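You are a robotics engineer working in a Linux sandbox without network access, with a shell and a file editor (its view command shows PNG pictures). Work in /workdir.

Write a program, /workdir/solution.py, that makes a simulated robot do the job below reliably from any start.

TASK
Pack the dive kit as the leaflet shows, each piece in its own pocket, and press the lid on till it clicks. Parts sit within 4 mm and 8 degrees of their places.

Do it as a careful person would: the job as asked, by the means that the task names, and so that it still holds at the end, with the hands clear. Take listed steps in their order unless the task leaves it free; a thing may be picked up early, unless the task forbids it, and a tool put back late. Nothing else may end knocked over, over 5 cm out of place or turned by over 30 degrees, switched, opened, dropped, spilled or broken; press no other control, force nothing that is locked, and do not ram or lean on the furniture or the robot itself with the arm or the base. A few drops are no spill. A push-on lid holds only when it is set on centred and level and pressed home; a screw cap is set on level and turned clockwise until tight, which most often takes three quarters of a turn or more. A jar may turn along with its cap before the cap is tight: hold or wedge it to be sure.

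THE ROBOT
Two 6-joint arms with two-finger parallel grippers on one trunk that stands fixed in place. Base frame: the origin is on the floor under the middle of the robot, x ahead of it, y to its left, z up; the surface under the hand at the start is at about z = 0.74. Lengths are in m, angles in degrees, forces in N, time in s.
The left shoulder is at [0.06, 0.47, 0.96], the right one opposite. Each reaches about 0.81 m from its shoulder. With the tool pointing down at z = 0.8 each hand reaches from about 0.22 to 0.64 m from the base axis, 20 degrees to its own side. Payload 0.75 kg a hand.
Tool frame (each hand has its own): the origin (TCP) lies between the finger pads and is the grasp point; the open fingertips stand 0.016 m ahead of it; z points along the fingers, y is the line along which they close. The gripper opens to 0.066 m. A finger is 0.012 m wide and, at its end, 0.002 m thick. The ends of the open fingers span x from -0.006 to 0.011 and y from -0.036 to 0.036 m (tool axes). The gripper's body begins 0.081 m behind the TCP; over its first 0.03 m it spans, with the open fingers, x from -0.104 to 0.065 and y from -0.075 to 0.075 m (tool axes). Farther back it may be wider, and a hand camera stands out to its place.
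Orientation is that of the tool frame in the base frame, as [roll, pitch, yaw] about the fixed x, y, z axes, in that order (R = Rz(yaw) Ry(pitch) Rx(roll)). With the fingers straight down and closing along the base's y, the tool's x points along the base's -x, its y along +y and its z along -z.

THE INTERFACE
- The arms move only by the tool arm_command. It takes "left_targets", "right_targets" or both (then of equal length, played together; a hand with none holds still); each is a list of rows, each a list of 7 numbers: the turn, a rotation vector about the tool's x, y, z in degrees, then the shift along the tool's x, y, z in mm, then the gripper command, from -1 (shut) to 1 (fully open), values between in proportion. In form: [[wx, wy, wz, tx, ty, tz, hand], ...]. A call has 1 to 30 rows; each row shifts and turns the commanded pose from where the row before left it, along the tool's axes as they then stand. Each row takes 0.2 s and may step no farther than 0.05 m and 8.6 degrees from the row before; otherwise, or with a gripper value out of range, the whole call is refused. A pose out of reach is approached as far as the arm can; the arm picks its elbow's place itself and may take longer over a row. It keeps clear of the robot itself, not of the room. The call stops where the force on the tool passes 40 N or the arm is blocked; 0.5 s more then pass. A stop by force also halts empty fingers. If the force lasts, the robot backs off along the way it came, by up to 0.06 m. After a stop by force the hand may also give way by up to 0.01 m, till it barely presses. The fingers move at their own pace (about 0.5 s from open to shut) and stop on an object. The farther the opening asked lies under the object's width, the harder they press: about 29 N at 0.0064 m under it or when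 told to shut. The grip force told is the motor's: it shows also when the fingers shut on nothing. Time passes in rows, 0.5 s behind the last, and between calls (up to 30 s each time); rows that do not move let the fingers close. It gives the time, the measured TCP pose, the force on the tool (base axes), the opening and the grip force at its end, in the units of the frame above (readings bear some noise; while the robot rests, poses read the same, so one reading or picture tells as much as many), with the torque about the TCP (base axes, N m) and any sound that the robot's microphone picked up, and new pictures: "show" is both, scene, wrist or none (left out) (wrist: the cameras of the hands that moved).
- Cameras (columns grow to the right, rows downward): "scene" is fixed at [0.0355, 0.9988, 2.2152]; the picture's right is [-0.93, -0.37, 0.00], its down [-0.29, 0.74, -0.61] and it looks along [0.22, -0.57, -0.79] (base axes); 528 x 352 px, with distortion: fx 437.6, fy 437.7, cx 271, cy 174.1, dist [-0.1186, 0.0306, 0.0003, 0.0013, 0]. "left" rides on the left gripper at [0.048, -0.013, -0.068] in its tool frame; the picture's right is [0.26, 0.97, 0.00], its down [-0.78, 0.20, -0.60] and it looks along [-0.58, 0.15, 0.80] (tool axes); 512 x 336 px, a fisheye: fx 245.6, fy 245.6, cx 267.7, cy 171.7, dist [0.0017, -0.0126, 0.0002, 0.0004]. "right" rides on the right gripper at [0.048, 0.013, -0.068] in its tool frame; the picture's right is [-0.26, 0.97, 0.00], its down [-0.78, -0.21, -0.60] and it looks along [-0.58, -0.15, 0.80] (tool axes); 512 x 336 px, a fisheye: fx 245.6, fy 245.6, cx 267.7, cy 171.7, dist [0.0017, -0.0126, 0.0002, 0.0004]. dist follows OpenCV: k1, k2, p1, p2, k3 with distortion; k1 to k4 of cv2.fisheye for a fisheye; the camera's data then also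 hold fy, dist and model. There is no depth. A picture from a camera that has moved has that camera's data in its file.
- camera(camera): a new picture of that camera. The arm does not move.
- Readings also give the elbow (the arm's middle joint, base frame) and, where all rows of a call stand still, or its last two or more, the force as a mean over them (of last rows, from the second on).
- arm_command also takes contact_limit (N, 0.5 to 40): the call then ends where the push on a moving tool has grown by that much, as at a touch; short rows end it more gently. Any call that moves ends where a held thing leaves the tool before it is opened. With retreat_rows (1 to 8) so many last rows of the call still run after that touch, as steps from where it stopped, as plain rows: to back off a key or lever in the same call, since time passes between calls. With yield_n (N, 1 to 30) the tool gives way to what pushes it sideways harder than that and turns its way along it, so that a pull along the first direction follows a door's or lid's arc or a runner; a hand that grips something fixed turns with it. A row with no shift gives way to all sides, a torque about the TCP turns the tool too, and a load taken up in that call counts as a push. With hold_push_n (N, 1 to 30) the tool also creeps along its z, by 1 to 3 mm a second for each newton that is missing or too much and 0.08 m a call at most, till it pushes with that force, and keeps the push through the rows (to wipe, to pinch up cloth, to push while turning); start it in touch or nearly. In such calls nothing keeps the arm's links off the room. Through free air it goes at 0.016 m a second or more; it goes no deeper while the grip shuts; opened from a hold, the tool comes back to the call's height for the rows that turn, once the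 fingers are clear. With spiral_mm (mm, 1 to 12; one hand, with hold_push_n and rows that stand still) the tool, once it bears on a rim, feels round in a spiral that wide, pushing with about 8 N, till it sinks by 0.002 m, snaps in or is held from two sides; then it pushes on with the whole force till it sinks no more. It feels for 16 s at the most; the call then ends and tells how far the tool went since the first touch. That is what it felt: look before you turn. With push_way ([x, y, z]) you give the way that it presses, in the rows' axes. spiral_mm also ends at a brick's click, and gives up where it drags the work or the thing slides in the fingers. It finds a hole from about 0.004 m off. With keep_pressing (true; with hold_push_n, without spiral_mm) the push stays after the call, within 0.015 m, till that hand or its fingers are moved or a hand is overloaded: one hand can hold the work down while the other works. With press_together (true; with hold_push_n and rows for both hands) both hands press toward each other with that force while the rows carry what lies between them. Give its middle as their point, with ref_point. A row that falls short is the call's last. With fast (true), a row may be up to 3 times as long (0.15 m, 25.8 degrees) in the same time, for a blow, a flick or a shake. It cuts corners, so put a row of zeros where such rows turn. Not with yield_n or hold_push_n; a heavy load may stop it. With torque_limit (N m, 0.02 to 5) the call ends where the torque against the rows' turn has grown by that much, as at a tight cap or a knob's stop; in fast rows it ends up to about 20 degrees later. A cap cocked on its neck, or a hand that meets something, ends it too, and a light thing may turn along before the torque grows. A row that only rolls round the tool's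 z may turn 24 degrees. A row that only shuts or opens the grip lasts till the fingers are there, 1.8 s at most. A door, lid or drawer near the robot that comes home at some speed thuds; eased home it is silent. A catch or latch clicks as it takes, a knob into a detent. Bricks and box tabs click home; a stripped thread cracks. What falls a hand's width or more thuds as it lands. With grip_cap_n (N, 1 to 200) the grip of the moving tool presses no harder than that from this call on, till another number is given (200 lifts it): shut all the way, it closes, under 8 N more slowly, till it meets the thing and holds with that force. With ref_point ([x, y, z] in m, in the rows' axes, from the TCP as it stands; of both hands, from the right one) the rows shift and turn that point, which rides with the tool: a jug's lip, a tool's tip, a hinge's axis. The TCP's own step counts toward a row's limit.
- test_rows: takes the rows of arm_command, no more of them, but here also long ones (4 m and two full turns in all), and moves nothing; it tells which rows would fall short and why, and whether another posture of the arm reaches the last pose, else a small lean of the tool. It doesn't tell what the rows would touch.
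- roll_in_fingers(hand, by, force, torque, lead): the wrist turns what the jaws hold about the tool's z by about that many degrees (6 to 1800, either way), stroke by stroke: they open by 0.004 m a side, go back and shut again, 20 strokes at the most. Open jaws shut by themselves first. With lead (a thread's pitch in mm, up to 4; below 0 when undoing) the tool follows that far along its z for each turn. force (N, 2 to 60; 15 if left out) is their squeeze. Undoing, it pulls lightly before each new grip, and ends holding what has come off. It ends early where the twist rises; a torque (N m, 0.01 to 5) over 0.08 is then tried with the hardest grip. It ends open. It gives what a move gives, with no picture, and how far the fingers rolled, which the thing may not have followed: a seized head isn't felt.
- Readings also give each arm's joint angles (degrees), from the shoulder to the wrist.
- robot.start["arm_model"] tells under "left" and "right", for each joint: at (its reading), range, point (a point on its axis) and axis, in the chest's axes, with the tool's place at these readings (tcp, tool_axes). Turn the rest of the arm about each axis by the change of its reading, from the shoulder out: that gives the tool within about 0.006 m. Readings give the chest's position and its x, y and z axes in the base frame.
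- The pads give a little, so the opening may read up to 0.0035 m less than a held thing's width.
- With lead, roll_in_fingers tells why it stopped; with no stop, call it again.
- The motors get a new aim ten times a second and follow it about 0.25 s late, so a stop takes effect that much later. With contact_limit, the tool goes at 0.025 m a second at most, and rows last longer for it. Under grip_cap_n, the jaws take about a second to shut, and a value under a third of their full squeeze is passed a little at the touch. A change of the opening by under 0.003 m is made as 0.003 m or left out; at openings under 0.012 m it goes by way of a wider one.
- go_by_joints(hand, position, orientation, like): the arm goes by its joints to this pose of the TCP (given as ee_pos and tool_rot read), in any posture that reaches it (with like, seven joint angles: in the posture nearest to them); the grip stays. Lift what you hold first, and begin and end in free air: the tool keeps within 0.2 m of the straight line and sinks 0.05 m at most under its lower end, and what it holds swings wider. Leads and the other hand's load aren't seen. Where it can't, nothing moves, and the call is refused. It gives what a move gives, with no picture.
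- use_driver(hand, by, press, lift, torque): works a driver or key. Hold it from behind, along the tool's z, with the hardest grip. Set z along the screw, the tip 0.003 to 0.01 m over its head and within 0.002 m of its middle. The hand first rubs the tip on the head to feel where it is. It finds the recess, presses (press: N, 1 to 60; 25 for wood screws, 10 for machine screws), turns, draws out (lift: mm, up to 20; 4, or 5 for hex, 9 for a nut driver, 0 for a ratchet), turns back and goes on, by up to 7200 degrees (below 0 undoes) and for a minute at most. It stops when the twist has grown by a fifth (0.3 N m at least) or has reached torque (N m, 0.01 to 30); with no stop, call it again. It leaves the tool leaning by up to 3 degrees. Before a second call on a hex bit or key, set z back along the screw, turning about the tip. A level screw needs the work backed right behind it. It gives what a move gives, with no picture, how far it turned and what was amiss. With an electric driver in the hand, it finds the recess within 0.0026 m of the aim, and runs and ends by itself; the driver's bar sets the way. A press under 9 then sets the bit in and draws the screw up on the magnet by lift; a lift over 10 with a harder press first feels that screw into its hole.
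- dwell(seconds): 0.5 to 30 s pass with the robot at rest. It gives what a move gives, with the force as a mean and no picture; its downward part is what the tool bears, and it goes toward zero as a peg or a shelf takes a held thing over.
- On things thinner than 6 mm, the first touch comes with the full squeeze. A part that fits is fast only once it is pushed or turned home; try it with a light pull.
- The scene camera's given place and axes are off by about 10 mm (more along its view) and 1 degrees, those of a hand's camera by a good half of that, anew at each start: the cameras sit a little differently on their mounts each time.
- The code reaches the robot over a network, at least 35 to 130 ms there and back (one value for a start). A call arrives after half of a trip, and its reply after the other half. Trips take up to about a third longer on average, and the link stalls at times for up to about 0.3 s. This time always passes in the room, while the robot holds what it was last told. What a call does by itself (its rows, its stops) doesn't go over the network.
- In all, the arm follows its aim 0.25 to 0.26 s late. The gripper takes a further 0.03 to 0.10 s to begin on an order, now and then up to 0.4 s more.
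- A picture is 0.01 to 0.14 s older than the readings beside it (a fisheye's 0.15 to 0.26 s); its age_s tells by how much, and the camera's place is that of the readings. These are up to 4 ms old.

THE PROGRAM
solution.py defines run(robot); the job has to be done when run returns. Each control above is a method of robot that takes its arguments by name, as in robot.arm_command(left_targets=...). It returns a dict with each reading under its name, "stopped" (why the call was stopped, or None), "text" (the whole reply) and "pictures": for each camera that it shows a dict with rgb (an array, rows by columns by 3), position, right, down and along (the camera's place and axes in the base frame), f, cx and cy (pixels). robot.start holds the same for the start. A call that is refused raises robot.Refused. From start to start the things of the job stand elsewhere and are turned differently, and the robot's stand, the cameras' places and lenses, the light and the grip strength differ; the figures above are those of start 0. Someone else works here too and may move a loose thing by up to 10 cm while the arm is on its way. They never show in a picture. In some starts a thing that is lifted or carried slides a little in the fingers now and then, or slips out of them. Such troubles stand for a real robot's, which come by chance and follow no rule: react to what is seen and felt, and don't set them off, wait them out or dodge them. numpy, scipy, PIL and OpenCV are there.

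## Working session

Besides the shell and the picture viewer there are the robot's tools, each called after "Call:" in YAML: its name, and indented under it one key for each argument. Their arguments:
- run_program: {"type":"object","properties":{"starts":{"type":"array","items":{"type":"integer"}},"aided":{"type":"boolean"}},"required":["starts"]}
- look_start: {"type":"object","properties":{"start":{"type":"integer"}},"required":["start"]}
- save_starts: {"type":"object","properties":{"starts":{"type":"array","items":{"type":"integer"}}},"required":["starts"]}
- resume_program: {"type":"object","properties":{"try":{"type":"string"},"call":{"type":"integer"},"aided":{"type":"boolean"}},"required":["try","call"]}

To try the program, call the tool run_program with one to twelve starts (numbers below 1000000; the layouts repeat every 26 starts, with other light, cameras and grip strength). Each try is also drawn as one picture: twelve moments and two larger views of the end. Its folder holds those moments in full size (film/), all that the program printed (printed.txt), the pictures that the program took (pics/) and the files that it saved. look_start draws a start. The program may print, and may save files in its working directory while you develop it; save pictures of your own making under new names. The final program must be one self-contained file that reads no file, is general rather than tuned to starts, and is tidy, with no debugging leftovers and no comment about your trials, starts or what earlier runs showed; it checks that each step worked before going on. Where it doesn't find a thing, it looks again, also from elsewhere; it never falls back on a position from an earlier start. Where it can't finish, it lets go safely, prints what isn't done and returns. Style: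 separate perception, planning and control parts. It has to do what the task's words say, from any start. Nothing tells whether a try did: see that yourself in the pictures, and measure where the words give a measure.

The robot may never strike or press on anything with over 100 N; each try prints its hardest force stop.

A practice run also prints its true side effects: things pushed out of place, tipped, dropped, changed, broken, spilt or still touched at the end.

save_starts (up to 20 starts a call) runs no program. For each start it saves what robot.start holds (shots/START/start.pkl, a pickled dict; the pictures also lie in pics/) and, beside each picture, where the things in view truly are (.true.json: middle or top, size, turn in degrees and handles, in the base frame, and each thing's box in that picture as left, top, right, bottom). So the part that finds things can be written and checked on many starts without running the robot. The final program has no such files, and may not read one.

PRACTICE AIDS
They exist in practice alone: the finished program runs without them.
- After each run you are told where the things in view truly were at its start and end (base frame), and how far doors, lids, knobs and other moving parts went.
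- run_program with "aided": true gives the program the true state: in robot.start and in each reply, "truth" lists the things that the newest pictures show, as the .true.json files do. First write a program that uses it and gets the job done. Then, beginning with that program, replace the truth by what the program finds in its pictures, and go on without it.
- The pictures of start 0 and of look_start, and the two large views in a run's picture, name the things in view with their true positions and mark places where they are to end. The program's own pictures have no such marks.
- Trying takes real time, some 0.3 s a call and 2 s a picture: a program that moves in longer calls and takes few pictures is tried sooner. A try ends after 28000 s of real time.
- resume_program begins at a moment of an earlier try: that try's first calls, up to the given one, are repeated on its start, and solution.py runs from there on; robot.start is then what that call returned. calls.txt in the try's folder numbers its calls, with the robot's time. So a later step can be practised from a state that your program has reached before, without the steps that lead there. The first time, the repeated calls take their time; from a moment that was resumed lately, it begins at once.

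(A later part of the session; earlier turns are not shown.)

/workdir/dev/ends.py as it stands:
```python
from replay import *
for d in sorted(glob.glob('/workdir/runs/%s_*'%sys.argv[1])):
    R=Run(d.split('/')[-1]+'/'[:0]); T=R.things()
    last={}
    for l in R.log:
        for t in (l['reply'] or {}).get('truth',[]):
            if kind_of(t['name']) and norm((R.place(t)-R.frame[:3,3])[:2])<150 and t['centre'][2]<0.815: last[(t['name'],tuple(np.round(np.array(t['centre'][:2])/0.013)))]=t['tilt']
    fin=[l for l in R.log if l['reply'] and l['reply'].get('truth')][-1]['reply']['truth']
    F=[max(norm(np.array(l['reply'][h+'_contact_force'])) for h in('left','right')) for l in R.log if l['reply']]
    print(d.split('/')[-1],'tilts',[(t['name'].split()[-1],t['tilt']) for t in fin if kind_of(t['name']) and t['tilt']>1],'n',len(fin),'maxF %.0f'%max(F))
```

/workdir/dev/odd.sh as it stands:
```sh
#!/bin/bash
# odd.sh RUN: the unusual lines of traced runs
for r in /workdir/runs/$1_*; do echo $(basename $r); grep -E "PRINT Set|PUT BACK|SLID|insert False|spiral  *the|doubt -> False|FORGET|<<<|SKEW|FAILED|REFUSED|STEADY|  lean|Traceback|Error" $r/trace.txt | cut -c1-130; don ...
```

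Call:
run_program:
  starts: [13,15,16,17,18,19,20,21,22,23,24,25]
  aided: true

```text
start 13: the program ran to its end; ended at 1360 s after 673 calls; force stops 0; side effects: none; picture: runs/025_start13/film.png
truly, at the start (base frame, m): silver housing middle [0.575, -0.257, 0.768], turned -82.0 degrees; kit camera middle [0.635, -0.443, 0.76], turned -36.0 degrees; twin charger middle [0.481, -0.526, 0.759], turned 100.0 degrees; yellow float middle [0.319, -0.207, 0.762], turned -8.0 degrees; green dive light middle [0.327, -0.571, 0.755], turned -113.0 degrees; blue buckle middle [0.288, -0.358, 0.761], turned -105.0 degrees; blue buckle middle [0.719, -0.338, 0.753], turned -145.0 degrees; red filter middle [0.45, -0.26, 0.774], turned 0.0 degrees; purple filter middle [0.45, -0.29, 0.774], turned 0.0 degrees; orange filter middle [0.45, -0.23, 0.774], turned 0.0 degrees; white battery middle [0.567, -0.542, 0.756], turned -72.0 degrees; white battery middle [0.398, -0.359, 0.765], turned -31.0 degrees; white battery middle [0.43, -0.44, 0.765], turned 100.0 degrees; black knob screw middle [0.339, -0.439, 0.761], turned 2.0 degrees; black knob screw middle [0.316, -0.268, 0.761], turned -61.0 degrees; clear case lid middle [0.45, 0.258, 0.779], turned 0.0 degrees
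truly, at the end (base frame, m): silver housing middle [0.511, 0.068, 0.786], turned -92.0 degrees; kit camera middle [0.51, -0.016, 0.789], turned -90.0 degrees; twin charger middle [0.511, -0.084, 0.788], turned -90.0 degrees; yellow float middle [0.395, 0.048, 0.787], turned 90.0 degrees; green dive light middle [0.447, -0.107, 0.787], turned 12.0 degrees; blue buckle middle [0.395, -0.049, 0.79], turned 90.0 degrees; blue buckle middle [0.394, -0.11, 0.79], turned -90.0 degrees; red filter middle [0.446, 0.095, 0.782], turned 0.0 degrees; purple filter middle [0.447, 0.067, 0.782], turned -180.0 degrees; orange filter middle [0.446, 0.039, 0.782], turned 0.0 degrees; white battery middle [0.446, -0.054, 0.786], turned 180.0 degrees; white battery middle [0.446, 0.002, 0.786], turned 0.0 degrees; white battery middle [0.446, -0.026, 0.786], turned 0.0 degrees; black knob screw middle [0.491, -0.138, 0.783], turned 164.0 degrees; black knob screw middle [0.529, -0.137, 0.783], turned -146.0 degrees; clear case lid middle [0.461, -0.02, 0.812], turned 90.0 degrees
The kit is packed and the lid has clicked home.

start 15: the program ran to its end; ended at 1813 s after 880 calls; force stops 0; side effects: none; picture: runs/025_start15/film.png
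truly, at the start (base frame, m): silver housing middle [0.66, -0.176, 0.768], turned -22.0 degrees; kit camera middle [0.632, -0.523, 0.755], turned -57.0 degrees; twin charger middle [0.645, -0.394, 0.762], turned -170.0 degrees; yellow float middle [0.433, -0.183, 0.762], turned 177.0 degrees; green dive light middle [0.747, -0.423, 0.755], turned -24.0 degrees; blue buckle middle [0.378, -0.072, 0.761], turned 59.0 degrees; blue buckle middle [0.407, -0.38, 0.761], turned 22.0 degrees; red filter middle [0.55, -0.21, 0.774], turned 0.0 degrees; purple filter middle [0.55, -0.24, 0.774], turned 0.0 degrees; orange filter middle [0.55, -0.18, 0.774], turned 0.0 degrees; white battery middle [0.55, -0.495, 0.757], turned -106.0 degrees; white battery middle [0.55, -0.315, 0.769], turned 0.0 degrees; white battery middle [0.55, -0.345, 0.769], turned 0.0 degrees; black knob screw middle [0.398, -0.134, 0.761], turned -35.0 degrees; black knob screw middle [0.704, -0.314, 0.761], turned -42.0 degrees; clear case lid middle [0.526, 0.35, 0.779], turned 89.0 degrees
truly, at the end (base frame, m): silver housing middle [0.61, 0.117, 0.786], turned -90.0 degrees; kit camera middle [0.61, 0.034, 0.789], turned -90.0 degrees; twin charger middle [0.611, -0.034, 0.788], turned -89.0 degrees; yellow float middle [0.496, 0.097, 0.787], turned 90.0 degrees; green dive light middle [0.547, -0.059, 0.787], turned -21.0 degrees; blue buckle middle [0.496, -0.001, 0.79], turned 90.0 degrees; blue buckle middle [0.495, -0.06, 0.79], turned -89.0 degrees; red filter middle [0.548, 0.144, 0.782], turned 180.0 degrees; purple filter middle [0.547, 0.116, 0.782], turned -180.0 degrees; orange filter middle [0.546, 0.089, 0.782], turned -180.0 degrees; white battery middle [0.546, -0.005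, 0.786], turned 0.0 degrees; white battery middle [0.548, 0.051, 0.786], turned 0.0 degrees; white battery middle [0.546, 0.024, 0.786], turned 0.0 degrees; black knob screw middle [0.629, -0.088, 0.783], turned 165.0 degrees; black knob screw middle [0.591, -0.088, 0.783], turned 169.0 degrees; clear case lid middle [0.561, 0.03, 0.812], turned 90.0 degrees
The kit is packed and the lid has clicked home.

start 16: the program ran to its end; ended at 1538 s after 748 calls; force stops 0; side effects: none; picture: runs/025_start16/film.png
truly, at the start (base frame, m): silver housing middle [0.686, -0.189, 0.768], turned -154.0 degrees; kit camera middle [0.715, -0.307, 0.762], turned 70.0 degrees; twin charger middle [0.729, -0.413, 0.758], turned -116.0 degrees; yellow float middle [0.376, -0.204, 0.762], turned 88.0 degrees; green dive light middle [0.364, -0.464, 0.76], turned -173.0 degrees; blue buckle middle [0.417, -0.372, 0.761], turned 132.0 degrees; blue buckle middle [0.417, -0.069, 0.761], turned -99.0 degrees; red filter middle [0.55, -0.21, 0.774], turned 0.0 degrees; purple filter middle [0.55, -0.24, 0.774], turned 0.0 degrees; orange filter middle [0.55, -0.18, 0.774], turned 0.0 degrees; white battery middle [0.55, -0.315, 0.769], turned 0.0 degrees; white battery middle [0.55, -0.345, 0.769], turned 0.0 degrees; black knob screw middle [0.424, -0.2, 0.761], turned -68.0 degrees; black knob screw middle [0.485, -0.603, 0.762], turned 6.0 degrees; clear case lid middle [0.631, 0.338, 0.778], turned 179.0 degrees; slotted holder middle [0.55, -0.263, 0.756], turned -90.0 degrees
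truly, at the end (base frame, m): silver housing middle [0.61, 0.118, 0.786], turned -90.0 degrees; kit camera middle [0.611, 0.034, 0.789], turned -90.0 degrees; twin charger middle [0.611, -0.035, 0.788], turned -90.0 degrees; yellow float middle [0.494, 0.098, 0.787], turned 90.0 degrees; green dive light middle [0.546, -0.059, 0.787], turned 50.0 degrees; blue buckle middle [0.494, -0.061, 0.79], turned 90.0 degrees; blue buckle middle [0.494, -0.001, 0.79], turned -90.0 degrees; red filter middle [0.547, 0.144, 0.782], turned -180.0 degrees; purple filter middle [0.547, 0.116, 0.782], turned -180.0 degrees; orange filter middle [0.547, 0.088, 0.782], turned -180.0 degrees; white battery middle [0.546, -0.005, 0.786], turned 180.0 degrees; white battery middle [0.546, 0.052, 0.786], turned -180.0 degrees; white battery middle [0.546, 0.023, 0.786], turned 0.0 degrees; black knob screw middle [0.629, -0.088, 0.783], turned 135.0 degrees; black knob screw middle [0.59, -0.089, 0.784], turned -66.0 degrees; clear case lid middle [0.561, 0.029, 0.812], turned 90.0 degrees
The kit is packed and the lid has clicked home.

start 17: the program ran to its end; ended at 1158 s after 573 calls; force stops 0; side effects: none; picture: runs/025_start17/film.png
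truly, at the start (base frame, m): silver housing middle [0.58, -0.224, 0.768], turned -166.0 degrees; kit camera middle [0.588, -0.369, 0.763], turned 36.0 degrees; twin charger middle [0.576, -0.471, 0.762], turned -21.0 degrees; yellow float middle [0.362, -0.277, 0.762], turned 71.0 degrees; green dive light middle [0.475, -0.591, 0.755], turned -36.0 degrees; blue buckle middle [0.588, -0.553, 0.753], turned -132.0 degrees; blue buckle middle [0.32, -0.398, 0.761], turned -129.0 degrees; red filter middle [0.45, -0.26, 0.774], turned 0.0 degrees; purple filter middle [0.45, -0.29, 0.774], turned 0.0 degrees; orange filter middle [0.45, -0.23, 0.774], turned 0.0 degrees; white battery middle [0.275, -0.518, 0.757], turned -18.0 degrees; white battery middle [0.45, -0.365, 0.769], turned 0.0 degrees; white battery middle [0.481, -0.45, 0.753], turned 1.0 degrees; black knob screw middle [0.49, -0.51, 0.761], turned 105.0 degrees; black knob screw middle [0.276, -0.308, 0.761], turned 17.0 degrees; clear case lid middle [0.415, 0.296, 0.779], turned -8.0 degrees
truly, at the end (base frame, m): silver housing middle [0.51, 0.068, 0.786], turned -90.0 degrees; kit camera middle [0.509, -0.015, 0.789], turned -90.0 degrees; twin charger middle [0.51, -0.084, 0.788], turned 90.0 degrees; yellow float middle [0.393, 0.048, 0.787], turned 90.0 degrees; green dive light middle [0.446, -0.108, 0.787], turned 83.0 degrees; blue buckle middle [0.395, -0.109, 0.79], turned 90.0 degrees; blue buckle middle [0.394, -0.05, 0.79], turned 90.0 degrees; red filter middle [0.445, 0.095, 0.782], turned 0.0 degrees; purple filter middle [0.445, 0.068, 0.782], turned -180.0 degrees; orange filter middle [0.445, 0.039, 0.782], turned 0.0 degrees; white battery middle [0.446, -0.054, 0.786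], turned 180.0 degrees; white battery middle [0.446, 0.003, 0.786], turned 180.0 degrees; white battery middle [0.445, -0.026, 0.786], turned 180.0 degrees; black knob screw middle [0.491, -0.137, 0.783], turned -174.0 degrees; black knob screw middle [0.527, -0.137, 0.783], turned -165.0 degrees; clear case lid middle [0.46, -0.02, 0.812], turned 90.0 degrees
The kit is packed and the lid has clicked home.

start 18: the program ran to its end; ended at 2058 s after 806 calls; force stops 0; side effects: none; picture: runs/025_start18/film.png
truly, at the start (base frame, m): silver housing middle [0.638, -0.198, 0.768], turned 168.0 degrees; kit camera middle [0.517, -0.43, 0.763], turned 161.0 degrees; twin charger middle [0.769, -0.296, 0.754], turned -153.0 degrees; yellow float middle [0.357, -0.247, 0.762], turned -134.0 degrees; green dive light middle [0.645, -0.428, 0.763], turned 157.0 degrees; blue buckle middle [0.355, -0.097, 0.761], turned -157.0 degrees; blue buckle middle [0.347, -0.422, 0.761], turned -3.0 degrees; red filter middle [0.5, -0.21, 0.774], turned 0.0 degrees; purple filter middle [0.5, -0.24, 0.774], turned 0.0 degrees; orange filter middle [0.5, -0.18, 0.774], turned 0.0 degrees; white battery middle [0.312, -0.029, 0.757], turned -90.0 degrees; white battery middle [0.5, -0.315, 0.769], turned 0.0 degrees; white battery middle [0.5, -0.345, 0.769], turned 0.0 degrees; black knob screw middle [0.431, -0.332, 0.761], turned 3.0 degrees; black knob screw middle [0.426, -0.478, 0.762], turned -117.0 degrees; clear case lid middle [0.459, 0.354, 0.779], turned -103.0 degrees
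truly, at the end (base frame, m): silver housing middle [0.562, 0.117, 0.786], turned -90.0 degrees; kit camera middle [0.561, 0.034, 0.789], turned -90.0 degrees; twin charger middle [0.561, -0.033, 0.788], turned -90.0 degrees; yellow float middle [0.444, 0.098, 0.787], turned 90.0 degrees; green dive light middle [0.497, -0.057, 0.787], turned -127.0 degrees; blue buckle middle [0.445, 0.001, 0.79], turned 90.0 degrees; blue buckle middle [0.445, -0.06, 0.79], turned -90.0 degrees; red filter middle [0.497, 0.144, 0.782], turned 0.0 degrees; purple filter middle [0.496, 0.117, 0.782], turned -180.0 degrees; orange filter middle [0.497, 0.089, 0.782], turned 1.0 degrees; white battery middle [0.496, 0.052, 0.786], turned 0.0 degrees; white battery middle [0.496, 0.024, 0.786], turned -180.0 degrees; white battery middle [0.496, -0.004, 0.786], turned 180.0 degrees; black knob screw middle [0.578, -0.087, 0.783], turned 180.0 degrees; black knob screw middle [0.54, -0.088, 0.784], turned 71.0 degrees; clear case lid middle [0.511, 0.03, 0.812], turned -90.0 degrees
Setback: the housing is not where it was
Setback: stopped in row 16 (right hand): the held thing left the tool; the commanded pose is now the measured one
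Setback: the camera cannot be found
Setback: the camera cannot be found
The kit is packed and the lid has clicked home.

start 19: the program ran to its end; ended at 1677 s after 810 calls; force stops 0; side effects: none; picture: runs/025_start19/film.png
truly, at the start (base frame, m): silver housing middle [0.679, -0.221, 0.768], turned 49.0 degrees; kit camera middle [0.413, -0.106, 0.763], turned 170.0 degrees; twin charger middle [0.726, -0.432, 0.759], turned -13.0 degrees; yellow float middle [0.396, 0.113, 0.762], turned 133.0 degrees; green dive light middle [0.604, -0.504, 0.755], turned -66.0 degrees; blue buckle middle [0.424, -0.184, 0.761], turned 143.0 degrees; blue buckle middle [0.656, -0.403, 0.761], turned -14.0 degrees; red filter middle [0.55, -0.21, 0.774], turned 0.0 degrees; purple filter middle [0.55, -0.24, 0.774], turned 0.0 degrees; orange filter middle [0.55, -0.18, 0.774], turned 0.0 degrees; white battery middle [0.686, -0.329, 0.765], turned -89.0 degrees; white battery middle [0.55, -0.315, 0.769], turned 0.0 degrees; white battery middle [0.592, -0.314, 0.765], turned -96.0 degrees; black knob screw middle [0.545, -0.554, 0.762], turned 16.0 degrees; black knob screw middle [0.64, -0.327, 0.761], turned -115.0 degrees; clear case lid middle [0.516, 0.32, 0.779], turned 3.0 degrees
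truly, at the end (base frame, m): silver housing middle [0.609, 0.118, 0.786], turned -90.0 degrees; kit camera middle [0.61, 0.034, 0.789], turned -89.0 degrees; twin charger middle [0.611, -0.035, 0.788], turned 90.0 degrees; yellow float middle [0.494, 0.098, 0.787], turned -90.0 degrees; green dive light middle [0.546, -0.059, 0.787], turned -80.0 degrees; blue buckle middle [0.494, -0.001, 0.79], turned -90.0 degrees; blue buckle middle [0.495, -0.06, 0.79], turned 90.0 degrees; red filter middle [0.547, 0.144, 0.782], turned -180.0 degrees; purple filter middle [0.546, 0.117, 0.782], turned -180.0 degrees; orange filter middle [0.547, 0.089, 0.782], turned -180.0 degrees; white battery middle [0.547, -0.004, 0.786], turned 0.0 degrees; white battery middle [0.546, 0.052, 0.786], turned 0.0 degrees; white battery middle [0.547, 0.024, 0.786], turned -179.0 degrees; black knob screw middle [0.591, -0.088, 0.783], turned -64.0 degrees; black knob screw middle [0.628, -0.088, 0.783], turned 150.0 degrees; clear case lid middle [0.561, 0.03, 0.812], turned -90.0 degrees
The kit is packed and the lid has clicked home.

start 20: the program ran to its end; ended at 1499 s after 787 calls; force stops 0; side effects: none; picture: runs/025_start20/film.png
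truly, at the start (base frame, m): silver housing middle [0.602, -0.223, 0.768], turned -180.0 degrees; kit camera middle [0.451, -0.526, 0.755], turned 175.0 degrees; twin charger middle [0.669, -0.418, 0.76], turned -135.0 degrees; yellow float middle [0.341, -0.148, 0.762], turned 75.0 degrees; green dive light middle [0.614, -0.309, 0.763], turned 88.0 degrees; blue buckle middle [0.585, -0.482, 0.756], turned -145.0 degrees; blue buckle middle [0.368, -0.51, 0.753], turned -59.0 degrees; red filter middle [0.5, -0.21, 0.774], turned 0.0 degrees; purple filter middle [0.5, -0.24, 0.774], turned 0.0 degrees; orange filter middle [0.5, -0.18, 0.774], turned 0.0 degrees; white battery middle [0.431, -0.215, 0.765], turned 116.0 degrees; white battery middle [0.511, -0.379, 0.765], turned -165.0 degrees; white battery middle [0.5, -0.345, 0.769], turned 0.0 degrees; black knob screw middle [0.354, -0.351, 0.761], turned 101.0 degrees; black knob screw middle [0.733, -0.195, 0.762], turned 152.0 degrees; clear case lid middle [0.509, 0.354, 0.779], turned 83.0 degrees
truly, at the end (base frame, m): silver housing middle [0.56, 0.118, 0.786], turned -89.0 degrees; kit camera middle [0.559, 0.034, 0.789], turned -90.0 degrees; twin charger middle [0.56, -0.034, 0.788], turned -90.0 degrees; yellow float middle [0.443, 0.098, 0.787], turned 90.0 degrees; green dive light middle [0.496, -0.059, 0.787], turned 137.0 degrees; blue buckle middle [0.444, -0.001, 0.79], turned -90.0 degrees; blue buckle middle [0.444, -0.061, 0.79], turned 90.0 degrees; purple filter middle [0.496, 0.116, 0.782], turned 0.0 degrees; orange filter middle [0.495, 0.087, 0.782], turned 0.0 degrees; white battery middle [0.495, 0.051, 0.786], turned 0.0 degrees; white battery middle [0.495, -0.005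, 0.786], turned 0.0 degrees; white battery middle [0.495, 0.023, 0.786], turned -179.0 degrees; black knob screw middle [0.539, -0.088, 0.783], turned 160.0 degrees; black knob screw middle [0.578, -0.088, 0.783], turned -110.0 degrees; clear case lid middle [0.509, 0.029, 0.812], turned 90.0 degrees; knob holder middle [0.436, -0.405, 0.759], turned -90.0 degrees
The kit is packed and the lid has clicked home.

start 21: the program ran to its end; ended at 1281 s after 630 calls; force stops 0; side effects: none; picture: runs/025_start21/film.png
truly, at the start (base frame, m): silver housing middle [0.635, -0.221, 0.768], turned 37.0 degrees; kit camera middle [0.689, -0.37, 0.76], turned -126.0 degrees; twin charger middle [0.42, -0.307, 0.762], turned -68.0 degrees; yellow float middle [0.411, -0.517, 0.754], turned 179.0 degrees; green dive light middle [0.751, -0.498, 0.755], turned -179.0 degrees; blue buckle middle [0.319, -0.109, 0.759], turned 152.0 degrees; blue buckle middle [0.499, -0.528, 0.753], turned -80.0 degrees; red filter middle [0.5, -0.21, 0.774], turned 0.0 degrees; purple filter middle [0.5, -0.24, 0.774], turned 0.0 degrees; orange filter middle [0.5, -0.18, 0.774], turned 0.0 degrees; white battery middle [0.366, -0.235, 0.765], turned 160.0 degrees; white battery middle [0.5, -0.315, 0.769], turned 0.0 degrees; white battery middle [0.5, -0.345, 0.769], turned 0.0 degrees; black knob screw middle [0.36, -0.414, 0.761], turned 109.0 degrees; black knob screw middle [0.434, -0.184, 0.761], turned 45.0 degrees; clear case lid middle [0.473, 0.346, 0.779], turned 6.0 degrees
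truly, at the end (base frame, m): silver housing middle [0.561, 0.118, 0.786], turned -90.0 degrees; kit camera middle [0.56, 0.034, 0.789], turned -90.0 degrees; twin charger middle [0.559, -0.034, 0.788], turned 90.0 degrees; yellow float middle [0.443, 0.098, 0.787], turned 90.0 degrees; green dive light middle [0.495, -0.057, 0.787], turned -55.0 degrees; blue buckle middle [0.445, 0.001, 0.79], turned 90.0 degrees; blue buckle middle [0.444, -0.06, 0.79], turned 90.0 degrees; red filter middle [0.496, 0.146, 0.782], turned 0.0 degrees; purple filter middle [0.497, 0.117, 0.782], turned 0.0 degrees; orange filter middle [0.496, 0.09, 0.782], turned 0.0 degrees; white battery middle [0.497, 0.052, 0.786], turned 0.0 degrees; white battery middle [0.497, 0.024, 0.786], turned 180.0 degrees; white battery middle [0.496, -0.004, 0.786], turned 180.0 degrees; black knob screw middle [0.539, -0.087, 0.784], turned 180.0 degrees; black knob screw middle [0.578, -0.088, 0.783], turned 165.0 degrees; clear case lid middle [0.51, 0.03, 0.812], turned 90.0 degrees
The kit is packed and the lid has clicked home.

start 22: the program ran to its end; ended at 1491 s after 783 calls; force stops 0; side effects: none; picture: runs/025_start22/film.png
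truly, at the start (base frame, m): silver housing middle [0.638, -0.216, 0.768], turned -179.0 degrees; kit camera middle [0.743, -0.284, 0.755], turned -37.0 degrees; twin charger middle [0.453, -0.52, 0.754], turned -74.0 degrees; yellow float middle [0.347, -0.253, 0.762], turned 47.0 degrees; green dive light middle [0.595, -0.415, 0.763], turned -49.0 degrees; blue buckle middle [0.573, -0.508, 0.753], turned 45.0 degrees; blue buckle middle [0.329, -0.342, 0.761], turned 15.0 degrees; red filter middle [0.5, -0.21, 0.774], turned 0.0 degrees; purple filter middle [0.5, -0.24, 0.774], turned 0.0 degrees; orange filter middle [0.5, -0.18, 0.774], turned 0.0 degrees; white battery middle [0.682, -0.462, 0.745], turned -117.0 degrees; white battery middle [0.5, -0.315, 0.769], turned 0.0 degrees; white battery middle [0.5, -0.345, 0.769], turned 0.0 degrees; black knob screw middle [0.628, -0.354, 0.761], turned 114.0 degrees; black knob screw middle [0.396, -0.171, 0.761], turned 149.0 degrees; clear case lid middle [0.498, 0.345, 0.779], turned -99.0 degrees
truly, at the end (base frame, m): silver housing middle [0.56, 0.119, 0.786], turned -91.0 degrees; kit camera middle [0.56, 0.034, 0.789], turned -90.0 degrees; twin charger middle [0.561, -0.034, 0.788], turned 90.0 degrees; yellow float middle [0.444, 0.097, 0.787], turned -90.0 degrees; green dive light middle [0.497, -0.057, 0.787], turned -116.0 degrees; blue buckle middle [0.445, -0.059, 0.79], turned 90.0 degrees; blue buckle middle [0.445, 0.001, 0.79], turned -90.0 degrees; red filter middle [0.496, 0.145, 0.782], turned -180.0 degrees; purple filter middle [0.497, 0.117, 0.782], turned 180.0 degrees; orange filter middle [0.496, 0.089, 0.782], turned 180.0 degrees; white battery middle [0.496, -0.003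, 0.786], turned 0.0 degrees; white battery middle [0.497, 0.053, 0.786], turned 180.0 degrees; white battery middle [0.496, 0.025, 0.786], turned 180.0 degrees; black knob screw middle [0.539, -0.088, 0.783], turned 78.0 degrees; black knob screw middle [0.578, -0.089, 0.783], turned 177.0 degrees; clear case lid middle [0.51, 0.03, 0.812], turned -90.0 degrees
The kit is packed and the lid has clicked home.

start 23: the program ran to its end; ended at 1461 s after 727 calls; force stops 0; side effects: none; picture: runs/025_start23/film.png
truly, at the start (base frame, m): silver housing middle [0.349, -0.104, 0.768], turned 118.0 degrees; kit camera middle [0.772, -0.325, 0.755], turned -178.0 degrees; twin charger middle [0.705, -0.522, 0.754], turned -75.0 degrees; yellow float middle [0.385, -0.318, 0.762], turned -65.0 degrees; green dive light middle [0.577, -0.524, 0.759], turned 59.0 degrees; blue buckle middle [0.428, -0.593, 0.753], turned -163.0 degrees; blue buckle middle [0.578, -0.232, 0.761], turned 47.0 degrees; red filter middle [0.5, -0.26, 0.774], turned 0.0 degrees; purple filter middle [0.5, -0.29, 0.774], turned 0.0 degrees; orange filter middle [0.5, -0.23, 0.774], turned 0.0 degrees; white battery middle [0.497, -0.186, 0.765], turned -14.0 degrees; white battery middle [0.5, -0.365, 0.769], turned 0.0 degrees; white battery middle [0.5, -0.395, 0.769], turned 0.0 degrees; black knob screw middle [0.47, -0.486, 0.761], turned 169.0 degrees; black knob screw middle [0.371, -0.476, 0.77], turned 141.0 degrees; clear case lid middle [0.5, 0.258, 0.779], turned 0.0 degrees
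truly, at the end (base frame, m): silver housing middle [0.56, 0.068, 0.786], turned -91.0 degrees; kit camera middle [0.561, -0.016, 0.789], turned -90.0 degrees; twin charger middle [0.56, -0.084, 0.788], turned -90.0 degrees; yellow float middle [0.443, 0.047, 0.787], turned 90.0 degrees; green dive light middle [0.497, -0.109, 0.787], turned -94.0 degrees; blue buckle middle [0.444, -0.111, 0.79], turned 90.0 degrees; blue buckle middle [0.445, -0.05, 0.79], turned 90.0 degrees; red filter middle [0.497, 0.095, 0.782], turned 0.0 degrees; purple filter middle [0.496, 0.067, 0.782], turned -180.0 degrees; orange filter middle [0.497, 0.039, 0.782], turned 1.0 degrees; white battery middle [0.495, 0.002, 0.786], turned -180.0 degrees; white battery middle [0.497, -0.026, 0.786], turned 180.0 degrees; white battery middle [0.496, -0.055, 0.786], turned 180.0 degrees; black knob screw middle [0.578, -0.138, 0.783], turned 165.0 degrees; black knob screw middle [0.54, -0.139, 0.784], turned 49.0 degrees; clear case lid middle [0.51, -0.021, 0.812], turned -90.0 degrees
Setback: the camera has to be taken anew
The kit is packed and the lid has clicked home.

start 24: the program ran to its end; ended at 1473 s after 729 calls; force stops 0; side effects: none; picture: runs/025_start24/film.png
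truly, at the start (base frame, m): silver housing middle [0.573, -0.489, 0.765], turned -30.0 degrees; kit camera middle [0.41, -0.296, 0.763], turned -15.0 degrees; twin charger middle [0.599, -0.21, 0.762], turned -124.0 degrees; yellow float middle [0.35, 0.071, 0.762], turned 98.0 degrees; green dive light middle [0.722, -0.414, 0.755], turned 32.0 degrees; blue buckle middle [0.384, -0.526, 0.753], turned 136.0 degrees; blue buckle middle [0.493, -0.528, 0.753], turned -81.0 degrees; red filter middle [0.5, -0.21, 0.774], turned 0.0 degrees; purple filter middle [0.5, -0.24, 0.774], turned 0.0 degrees; orange filter middle [0.5, -0.18, 0.774], turned 0.0 degrees; white battery middle [0.35, -0.197, 0.765], turned -79.0 degrees; white battery middle [0.5, -0.315, 0.769], turned 0.0 degrees; white battery middle [0.5, -0.345, 0.769], turned 0.0 degrees; black knob screw middle [0.696, -0.326, 0.749], turned 13.0 degrees; black knob screw middle [0.395, -0.236, 0.761], turned -173.0 degrees; clear case lid middle [0.517, 0.35, 0.779], turned -100.0 degrees
truly, at the end (base frame, m): silver housing middle [0.559, 0.118, 0.786], turned -90.0 degrees; kit camera middle [0.56, 0.034, 0.789], turned -90.0 degrees; twin charger middle [0.56, -0.033, 0.788], turned -90.0 degrees; yellow float middle [0.444, 0.098, 0.787], turned -90.0 degrees; green dive light middle [0.495, -0.058, 0.787], turned 145.0 degrees; blue buckle middle [0.444, 0.001, 0.79], turned 90.0 degrees; blue buckle middle [0.443, -0.06, 0.79], turned 90.0 degrees; red filter middle [0.496, 0.145, 0.782], turned 0.0 degrees; purple filter middle [0.496, 0.117, 0.782], turned 0.0 degrees; orange filter middle [0.495, 0.09, 0.782], turned 0.0 degrees; white battery middle [0.496, 0.052, 0.786], turned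 0.0 degrees; white battery middle [0.496, 0.025, 0.786], turned 180.0 degrees; white battery middle [0.496, -0.003, 0.786], turned 0.0 degrees; black knob screw middle [0.54, -0.088, 0.783], turned 139.0 degrees; black knob screw middle [0.577, -0.087, 0.783], turned 165.0 degrees; clear case lid middle [0.51, 0.031, 0.812], turned -90.0 degrees
Setback: the charger is not where it was
Setback: the battery is not where it was
The kit is packed and the lid has clicked home.

start 25: the program ran to its end; ended at 1397 s after 677 calls; force stops 0; side effects: none; picture: runs/025_start25/film.png
truly, at the start (base frame, m): silver housing middle [0.55, -0.241, 0.768], turned -159.0 degrees; kit camera middle [0.617, -0.355, 0.761], turned -3.0 degrees; twin charger middle [0.593, -0.436, 0.762], turned 54.0 degrees; yellow float middle [0.295, -0.275, 0.762], turned -126.0 degrees; green dive light middle [0.514, -0.481, 0.763], turned -89.0 degrees; blue buckle middle [0.594, -0.521, 0.758], turned 109.0 degrees; blue buckle middle [0.314, -0.47, 0.761], turned -179.0 degrees; red filter middle [0.45, -0.26, 0.774], turned 0.0 degrees; purple filter middle [0.45, -0.29, 0.774], turned 0.0 degrees; orange filter middle [0.45, -0.23, 0.774], turned 0.0 degrees; white battery middle [0.625, -0.233, 0.757], turned 68.0 degrees; white battery middle [0.45, -0.365, 0.769], turned 0.0 degrees; white battery middle [0.45, -0.395, 0.769], turned 0.0 degrees; black knob screw middle [0.465, -0.526, 0.762], turned 107.0 degrees; black knob screw middle [0.352, -0.361, 0.761], turned -148.0 degrees; clear case lid middle [0.45, 0.258, 0.779], turned 0.0 degrees
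truly, at the end (base frame, m): silver housing middle [0.511, 0.068, 0.786], turned -90.0 degrees; kit camera middle [0.51, -0.017, 0.789], turned -90.0 degrees; twin charger middle [0.51, -0.085, 0.788], turned -90.0 degrees; yellow float middle [0.393, 0.047, 0.787], turned 90.0 degrees; green dive light middle [0.447, -0.108, 0.787], turned 30.0 degrees; blue buckle middle [0.395, -0.11, 0.79], turned -90.0 degrees; blue buckle middle [0.395, -0.05, 0.79], turned 90.0 degrees; red filter middle [0.446, 0.094, 0.782], turned -180.0 degrees; purple filter middle [0.447, 0.066, 0.782], turned -180.0 degrees; orange filter middle [0.446, 0.038, 0.782], turned -180.0 degrees; white battery middle [0.446, 0.001, 0.786], turned 0.0 degrees; white battery middle [0.447, -0.054, 0.786], turned 180.0 degrees; white battery middle [0.447, -0.026, 0.786], turned 180.0 degrees; black knob screw middle [0.49, -0.139, 0.783], turned 171.0 degrees; black knob screw middle [0.529, -0.139, 0.783], turned -166.0 degrees; clear case lid middle [0.46, -0.021, 0.812], turned 90.0 degrees
Setback: the housing is not where it was
The kit is packed and the lid has clicked home.
```

```bash
cd /workdir/dev; python ends.py 025; ./odd.sh 025 | cut -c1-170 | head -150
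```

```text
025_start13 tilts [('screw', 11)] n 16 maxF 25
025_start15 tilts [('screw', 11), ('screw', 7)] n 16 maxF 28
025_start16 tilts [] n 16 maxF 30
025_start17 tilts [] n 16 maxF 28
025_start18 tilts [] n 16 maxF 25
025_start19 tilts [] n 16 maxF 29
025_start20 tilts [] n 16 maxF 25
025_start21 tilts [('screw', 3)] n 16 maxF 26
025_start22 tilts [] n 16 maxF 28
025_start23 tilts [('screw', 3)] n 16 maxF 29
025_start24 tilts [] n 16 maxF 24
025_start25 tilts [] n 16 maxF 30
025_start13
  45    found battery 0.71 [522 107 -31] err[0.4 0.1 0.8] yaw0.0 tilt0/90 <<<
 355     spiral the right tool went since the first touch: [0.0011, 0.0004, -0.0264] | stopped in row 2 (right hand): it sank and 
 515   seat screw 1 q0.53 shown0.42 off [ 0.5  0.2 -0. ] err[-0.5 -0.9 -0. ] yaw0.0 tilt1/8 <<<
 518   seat screw 3 q0.65 shown0.58 off [0.5 1.7 0.5] err[-0.5  0.7  0.5] yaw0.0 tilt3/8 <<<
 518   doubt -> True 0s err[-0.5  0.7  0.5] yaw0.0 tilt3/8 <<<
 569   seat screw 3 q0.70 shown0.56 off [0.5 1.8 0.8] err[0.1 1.4 0.7] yaw0.0 tilt2/8 <<<
 573   seat screw 3 q0.75 shown0.56 off [0.5 1.7 0.8] err[0.1 1.2 0.7] yaw0.0 tilt3/8 <<<
 573   doubt -> True 0s err[0.1 1.2 0.7] yaw0.0 tilt3/8 <<<
 573   lean [0.7 2.4 0. ] err[0.1 1.2 0.7] yaw0.0 tilt3/8 <<<
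 573   STEADY right tilt15
 587   seat screw 3 q0.70 shown0.57 off [-1.2  1.   0.8] err[-0.6  0.6  0.7] yaw0.0 tilt2/7 <<<
 587   doubt -> True 0s err[-0.6  0.6  0.7] yaw0.0 tilt2/7 <<<
 587   lean [-1.7  1.2  0. ] err[-0.6  0.6  0.7] yaw0.0 tilt2/7 <<<
 587   STEADY right tilt15
 602   seat screw 3 q0.62 shown0.58 off [-1.3  1.5  0.8] err[-0.6  1.   0.7] yaw0.0 tilt3/11 <<<
 602   doubt -> True 0s err[-0.6  1.   0.7] yaw0.0 tilt3/11 <<<
 602   lean [-1.6 -0.3  0. ] err[-0.6  0.3 -0.6] yaw0.0 tilt1/3
 602   STEADY right tilt25
 616   lean [-0.3 -1.7  0. ] err[ 0.5 -0.7 -0.2] yaw0.0 tilt2/2
 616   STEADY right tilt30
025_start15
 101   confirm True err[-0.9 -2.6  1.2] yaw-0.2 tilt1/0 <<<
 447     hand q0.78 shown0.50  w-1.1 [ 0.5  1.   0.5  1.  -0.2  0.4] err[ 0.2 -0.3  5.7] yaw-0.0 tilt1/1 <<<
 492     spiral the left tool went since the first touch: [0.0006, -0.0003, -0.0262] | stopped in row 2 (left hand): it sank and b
 740   seat screw 1 q0.36 shown1.00 off [0.7 1.7 1. ] err[-0.2  1.7  1. ] yaw0.0 tilt2/11 <<<
 743   seat screw 3 q0.59 shown0.54 off [0.6 1.9 0.3] err[-0.3  1.9  0.3] yaw0.0 tilt3/11 <<<
 743   doubt -> True 0s err[-0.3  1.9  0.3] yaw0.0 tilt3/11 <<<
 782   seat screw 1 q0.34 shown0.81 off [1.1 1.9 1.3] err[0.1 1.9 1.3] yaw0.0 tilt3/11 <<<
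 785   seat screw 3 q0.46 shown0.58 off [0.2 0.8 1.2] err[-0.7  0.8  1.2] yaw0.0 tilt1/11 <<<
 785   doubt -> True 0s err[-0.7  0.8  1.2] yaw0.0 tilt1/11 <<<
 793   seat camera 3 q0.55 shown0.72 off [2.  0.6 1.6] err[ 2.7 -0.5  1.9] yaw-0.4 tilt8/0 <<<
 800   seat screw 3 q0.78 shown0.49 off [0.9 2.1 0.2] err[0.5 1.9 0.2] yaw0.0 tilt4/11 <<<
 800   lean [1.1 3.1 0. ] err[0.5 1.9 0.2] yaw0.0 tilt4/11 <<<
 800   STEADY right tilt50
 815   lean [1.4 1.7 0. ] err[0.5 0.9 0.5] yaw0.0 tilt3/7
 818   seat screw 3 q0.72 shown0.43 off [0.7 2.1 0.2] err[0.3 2.  0.2] yaw0.0 tilt4/11 <<<
 821   seat screw 3 q0.55 shown0.58 off [0.6 1.9 0.2] err[0.2 1.8 0.2] yaw0.0 tilt2/11 <<<
 821   doubt -> True 0s err[0.2 1.8 0.2] yaw0.0 tilt2/11 <<<
 821   lean [0.6 2.5 0. ] err[0.2 1.8 0.2] yaw0.0 tilt2/11 <<<
 821   STEADY right tilt40
 836   lean [1.5 1.6 0. ] err[0.5 1.  0.9] yaw0.0 tilt3/7
025_start16
 101   pick right w46 tilt37 margin6 tip [-10.   0.   1.] SKEW -30
 112     pinch turned [  4.2  -1.8   0.7   0.8   1.1 -30.3] opening 45.2 err[-9.8 -8.4  0.8] yaw-0.8 tilt13/12 <<<
 115     hand q0.40 shown0.82  w-0.8 [-0.1  0.  -0.4 -0.   0.3  0.1] err[ -3.7 -12.1  -0.4] yaw-0.1 tilt1/2 <<<
 468     hand q0.90 shown0.52 SLID w-1.1 [-0.1 -0.7 -0.3  2.7 -0.3  1. ] err[-0.1  0.9  0.4] yaw-0.4 tilt3/0
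 701   lean [-0.2  0.7  0. ] err[ 0.7 -0.4  0.9] yaw0.0 tilt0/0
 704   lean [-0.3 -0.2  0. ] err[ 0.6  0.7 -0.4] yaw0.0 tilt0/1
025_start17
 512   lean [-0.6  0.1  0. ] err[ 0.8 -0.6  0.7] yaw0.0 tilt1/0
 512   lean [ 0.1 -1.9  0. ] err[ 0.3 -1.2 -0.2] yaw0.0 tilt2/4
 512   STEADY right tilt30
 528   lean [0.5 0.2 0. ] err[-0.3 -0.6  0.3] yaw0.0 tilt0/1
025_start18
  74   confirm False err[ -8.8 -29.9   0.3] yaw0.9 tilt0/0 <<<
  74 PRINT Setback: the housing is not where it was
 119 PRINT Setback: stopped in row 16 (right hand): the held thing left the tool; the commanded pose is now the measured one
 121 FORGET camera [399  87 -30] err[79.7 60.6 -6. ] yaw-61.8 tilt56/0 <<<
 139 PRINT Setback: the camera cannot be found
 155 PRINT Setback: the camera cannot be found
 171    found camera 0.65 [-344 -228  -25] err[-415.   718.4    7.9] yaw0.0 tilt90/170 <<<
 174   seen False 0.65 19s [-344 -228  -25] err[-415.   718.4    7.9] yaw0.0 tilt90/170 <<<
 174 FORGET camera [-344 -228  -25] err[-415.   718.4    7.9] yaw0.0 tilt90/170 <<<
 206   seen True 0.69 1s [375 186 -33] err[-0.8 -1.1  0.2] yaw0.0 tilt180/170 <<<
 210   confirm True err[-0.5 -0.8 -0.2] yaw0.0 tilt180/170 <<<
 220     hand q0.71 shown0.75  w-0.8 [ 0.8 -0.1  0.5 -0.3 -0.1  0.5] err[ 0.1 -0.5  0. ] yaw0.0 tilt90/100 <<<
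 264 FORGET charger [324 265 -34] err[ 0.  -0.2 -0. ] yaw-0.5 tilt0/0
 763   lean [-0.3  0.4  0. ] err[ 0.4 -0.7  0.9] yaw0.0 tilt0/0
 763   lean [-0.4  0.2  0. ] err[ 0.4  0.1 -0.1] yaw0.0 tilt1/1
025_start19
 162     spiral the left tool went since the first touch: [-0.0004, 0.0018, 0.0]
 320     hand q0.76 shown0.71 SLID w-1.0 [-0.1 -0.1  3.4  0.7  0.3 -0. ] err[-0.4 -1.1  0.6] yaw-0.4 tilt1/0
 631     hand q0.83 shown0.77  w-1.2 [-0.6  0.   0.3 -0.  -0.2 -0. ] err[-0.3 -1.3  3.1] yaw0.2 tilt1/1 <<<
 771   lean [-0.6 -0.4  0. ] err[ 0.1 -1.1  1. ] yaw0.0 tilt1/0
 771   lean [0.  0.1 0. ] err[-0.3 -0.7  1.4] yaw0.0 tilt0/0
025_start20
  46    found buckle 0.63 [513  77 -30] err[ 2.2 -1.1  1.7] yaw-1.3 tilt22/23 <<<
  93   seen True 0.97 0s [558 -57 -31] err[ 1.5 -2.2  1.9] yaw0.3 tilt0/0 <<<
 440     hand q0.83 shown0.58 SLID w-1.3 [ 0.5 -0.2  3.1  0.7 -0.3  0.2] err[-0.1  0.3  0.4] yaw-0.1 tilt1/0
 500     hand q0.81 shown0.58  w-1.3 [ 1.  -1.1  0.3  1.2 -0.4  0. ] err[0.7 0.7 4.1] yaw0.2 tilt1/0 <<<
 516     insert False (0, 0, 0)
 518     hand q0.86 shown0.58  w-1.3 [ 1.  -1.4  0.1  1.9 -0.3  0.1] err[0.5 1.5 5.1] yaw-0.2 tilt2/1 <<<
 733   lean [0.  0.5 0. ] err[-0.7 -0.1  1.1] yaw0.0 tilt0/0
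 733   lean [-0.1  1.4  0. ] err[ 0.3  0.5 -0.2] yaw0.0 tilt1/2
 733   STEADY right tilt30
 746   lean [-0.5  0.   0. ] err[-0.  -0.5  1.2] yaw0.0 tilt1/0
025_start21
 594   lean [-0.2 -0.3  0. ] err[-0.1  0.2  0.7] yaw0.0 tilt0/0
 594   lean [-1.1  0.3  0. ] err[ 0.3 -0.3 -0.3] yaw0.0 tilt2/3
025_start22
 101   pick right w46 tilt55 margin4 tip [-17.  -0.   1.] SKEW 22
 195     spiral the right tool went since the first touch: [-0.0001, -0.0013, -0.011] | stopped in row 2 (right hand): it sank and
 268     hand q0.91 shown0.66 SLID w-0.6 [ 0.1  0.1  3.9 -0.1  1.5  0.2] err[-0.3 -0.4  1.9] yaw0.1 tilt2/0
 497     hand q0.84 shown0.77  w-1.2 [-1.6  0.  -0.1 -0.   0.4  0.1] err[-0.4 -1.1  3.5] yaw0.3 tilt0/2 <<<
 507     insert False (0, 0, 0)
 509     hand q0.85 shown0.77  w-1.2 [-1.6  0.  -0.1 -0.   0.3  0.1] err[-0.5 -0.4  3.1] yaw-0.0 tilt0/2 <<<
 678     spiral the right tool went since the first touch: [-0.0013, 0.002, -0.0102] | stopped in row 2 (right hand): it sank and 
 746   seat screw 3 q0.73 shown0.61 off [ 0.4 -0.5  0.8] err[39.1 -0.1  0.8] yaw0.0 tilt1/0 <<<
 746   lean [ 0.5 -0.6  0. ] err[39.1 -0.1  0.8] yaw0.0 tilt1/0 <<<
 746   lean [-0.2 -0.2  0. ] err[0.6 0.4 0.8] yaw0.0 tilt0/0
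025_start23
  78   seat housing 1 q0.84 shown0.85 off [ 0.4  2.1 -0.5] err[ 0.4  3.1 -0.5] yaw0.2 tilt4/0 <<<
  81   pick right w46 tilt45 margin8 tip [17. -0. -3.] SKEW 15
  89     pinch turned [-4.  -0.1 -0.7 -0.2  2.4 -0.7] opening 48.6 err[-5.9 -1.5 -0.9] yaw-4.3 tilt3/0 <<<
  93     hand q0.74 shown0.83 SLID w2.0 [ 7.6 -0.5  8.8 -3.  27.1  3.2] err[ -3.7   3.  -11.9] yaw-6.2 tilt28/2 <<<
  93 PUT BACK
 104 PRINT Setback: the camera has to be taken anew
 288   seen False 0.87 6s [ 299 -125  -26] err[ -9.9 -83.6   0.4] yaw0.6 tilt0/0 <<<
 288 FORGET float [ 299 -125  -26] err[ -9.9 -83.6   0.4] yaw0.6 tilt0/0 <<<
 397     insert False (0, 0, 0)
 650   lean [-0.4  0.7  0. ] err[-0.2 -0.7  1.5] yaw0.0 tilt1/0
 653   lean [1.4 0.4 0. ] err[ 0.  -0.1  0.6] yaw0.0 tilt1/4
 653   STEADY right tilt10
 666   lean [0.7 1.2 0. ] err[-0.5 -0.5  0.5] yaw0.0 tilt1/3
 666   STEADY right tilt15
025_start24
 130   confirm False err[-13.6  69.8   0.1] yaw0.2 tilt0/0 <<<
 130 PRINT Setback: the charger is not where it was
 134   seen False 0.95 6s [240  89 -26] err[-13.6  69.8   0.1] yaw0.2 tilt0/0 <<<
 134 FORGET charger [240  89 -26] err[-13.6  69.8   0.1] yaw0.2 tilt0/0 <<<
 507     spiral the left tool went since the first touch: [-0.0014, 0.0032, -0.0191] | stopped in row 2 (left hand): it sank and b
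 552 PRINT Setback: the battery is not where it was
 654   lean [-0.4  0.8  0. ] err[0.1 0.4 1.1] yaw0.0 tilt0/0
 657   lean [0.9 1.2 0. ] err[0.3 0.5 0.1] yaw0.0 tilt1/3
 657   STEADY right tilt25
 671   lean [ 0.3 -0.4  0. ] err[-0.1  0.3  1.1] yaw0.0 tilt0/0
025_start25
  50   confirm False err[ 8.1 28.7  0.4] yaw-0.2 tilt0/0 <<<
  50 PRINT Setback: the housing is not where it was
 605     hand q0.61 shown0.70 SLID w-1.2 [-0.8 -0.3  3.  -0.3  1.2 -0.2] err[ 1.3  0.1 -2.5] yaw0.0 tilt1/1
 633   lean [0.2 0.2 0. ] err[0.1 0.1 1. ] yaw0.0 tilt1/0
 633   lean [-0.6 -0.3  0. ] err[ 0.5 -0.2  0.8] yaw0.0 tilt1/0
```

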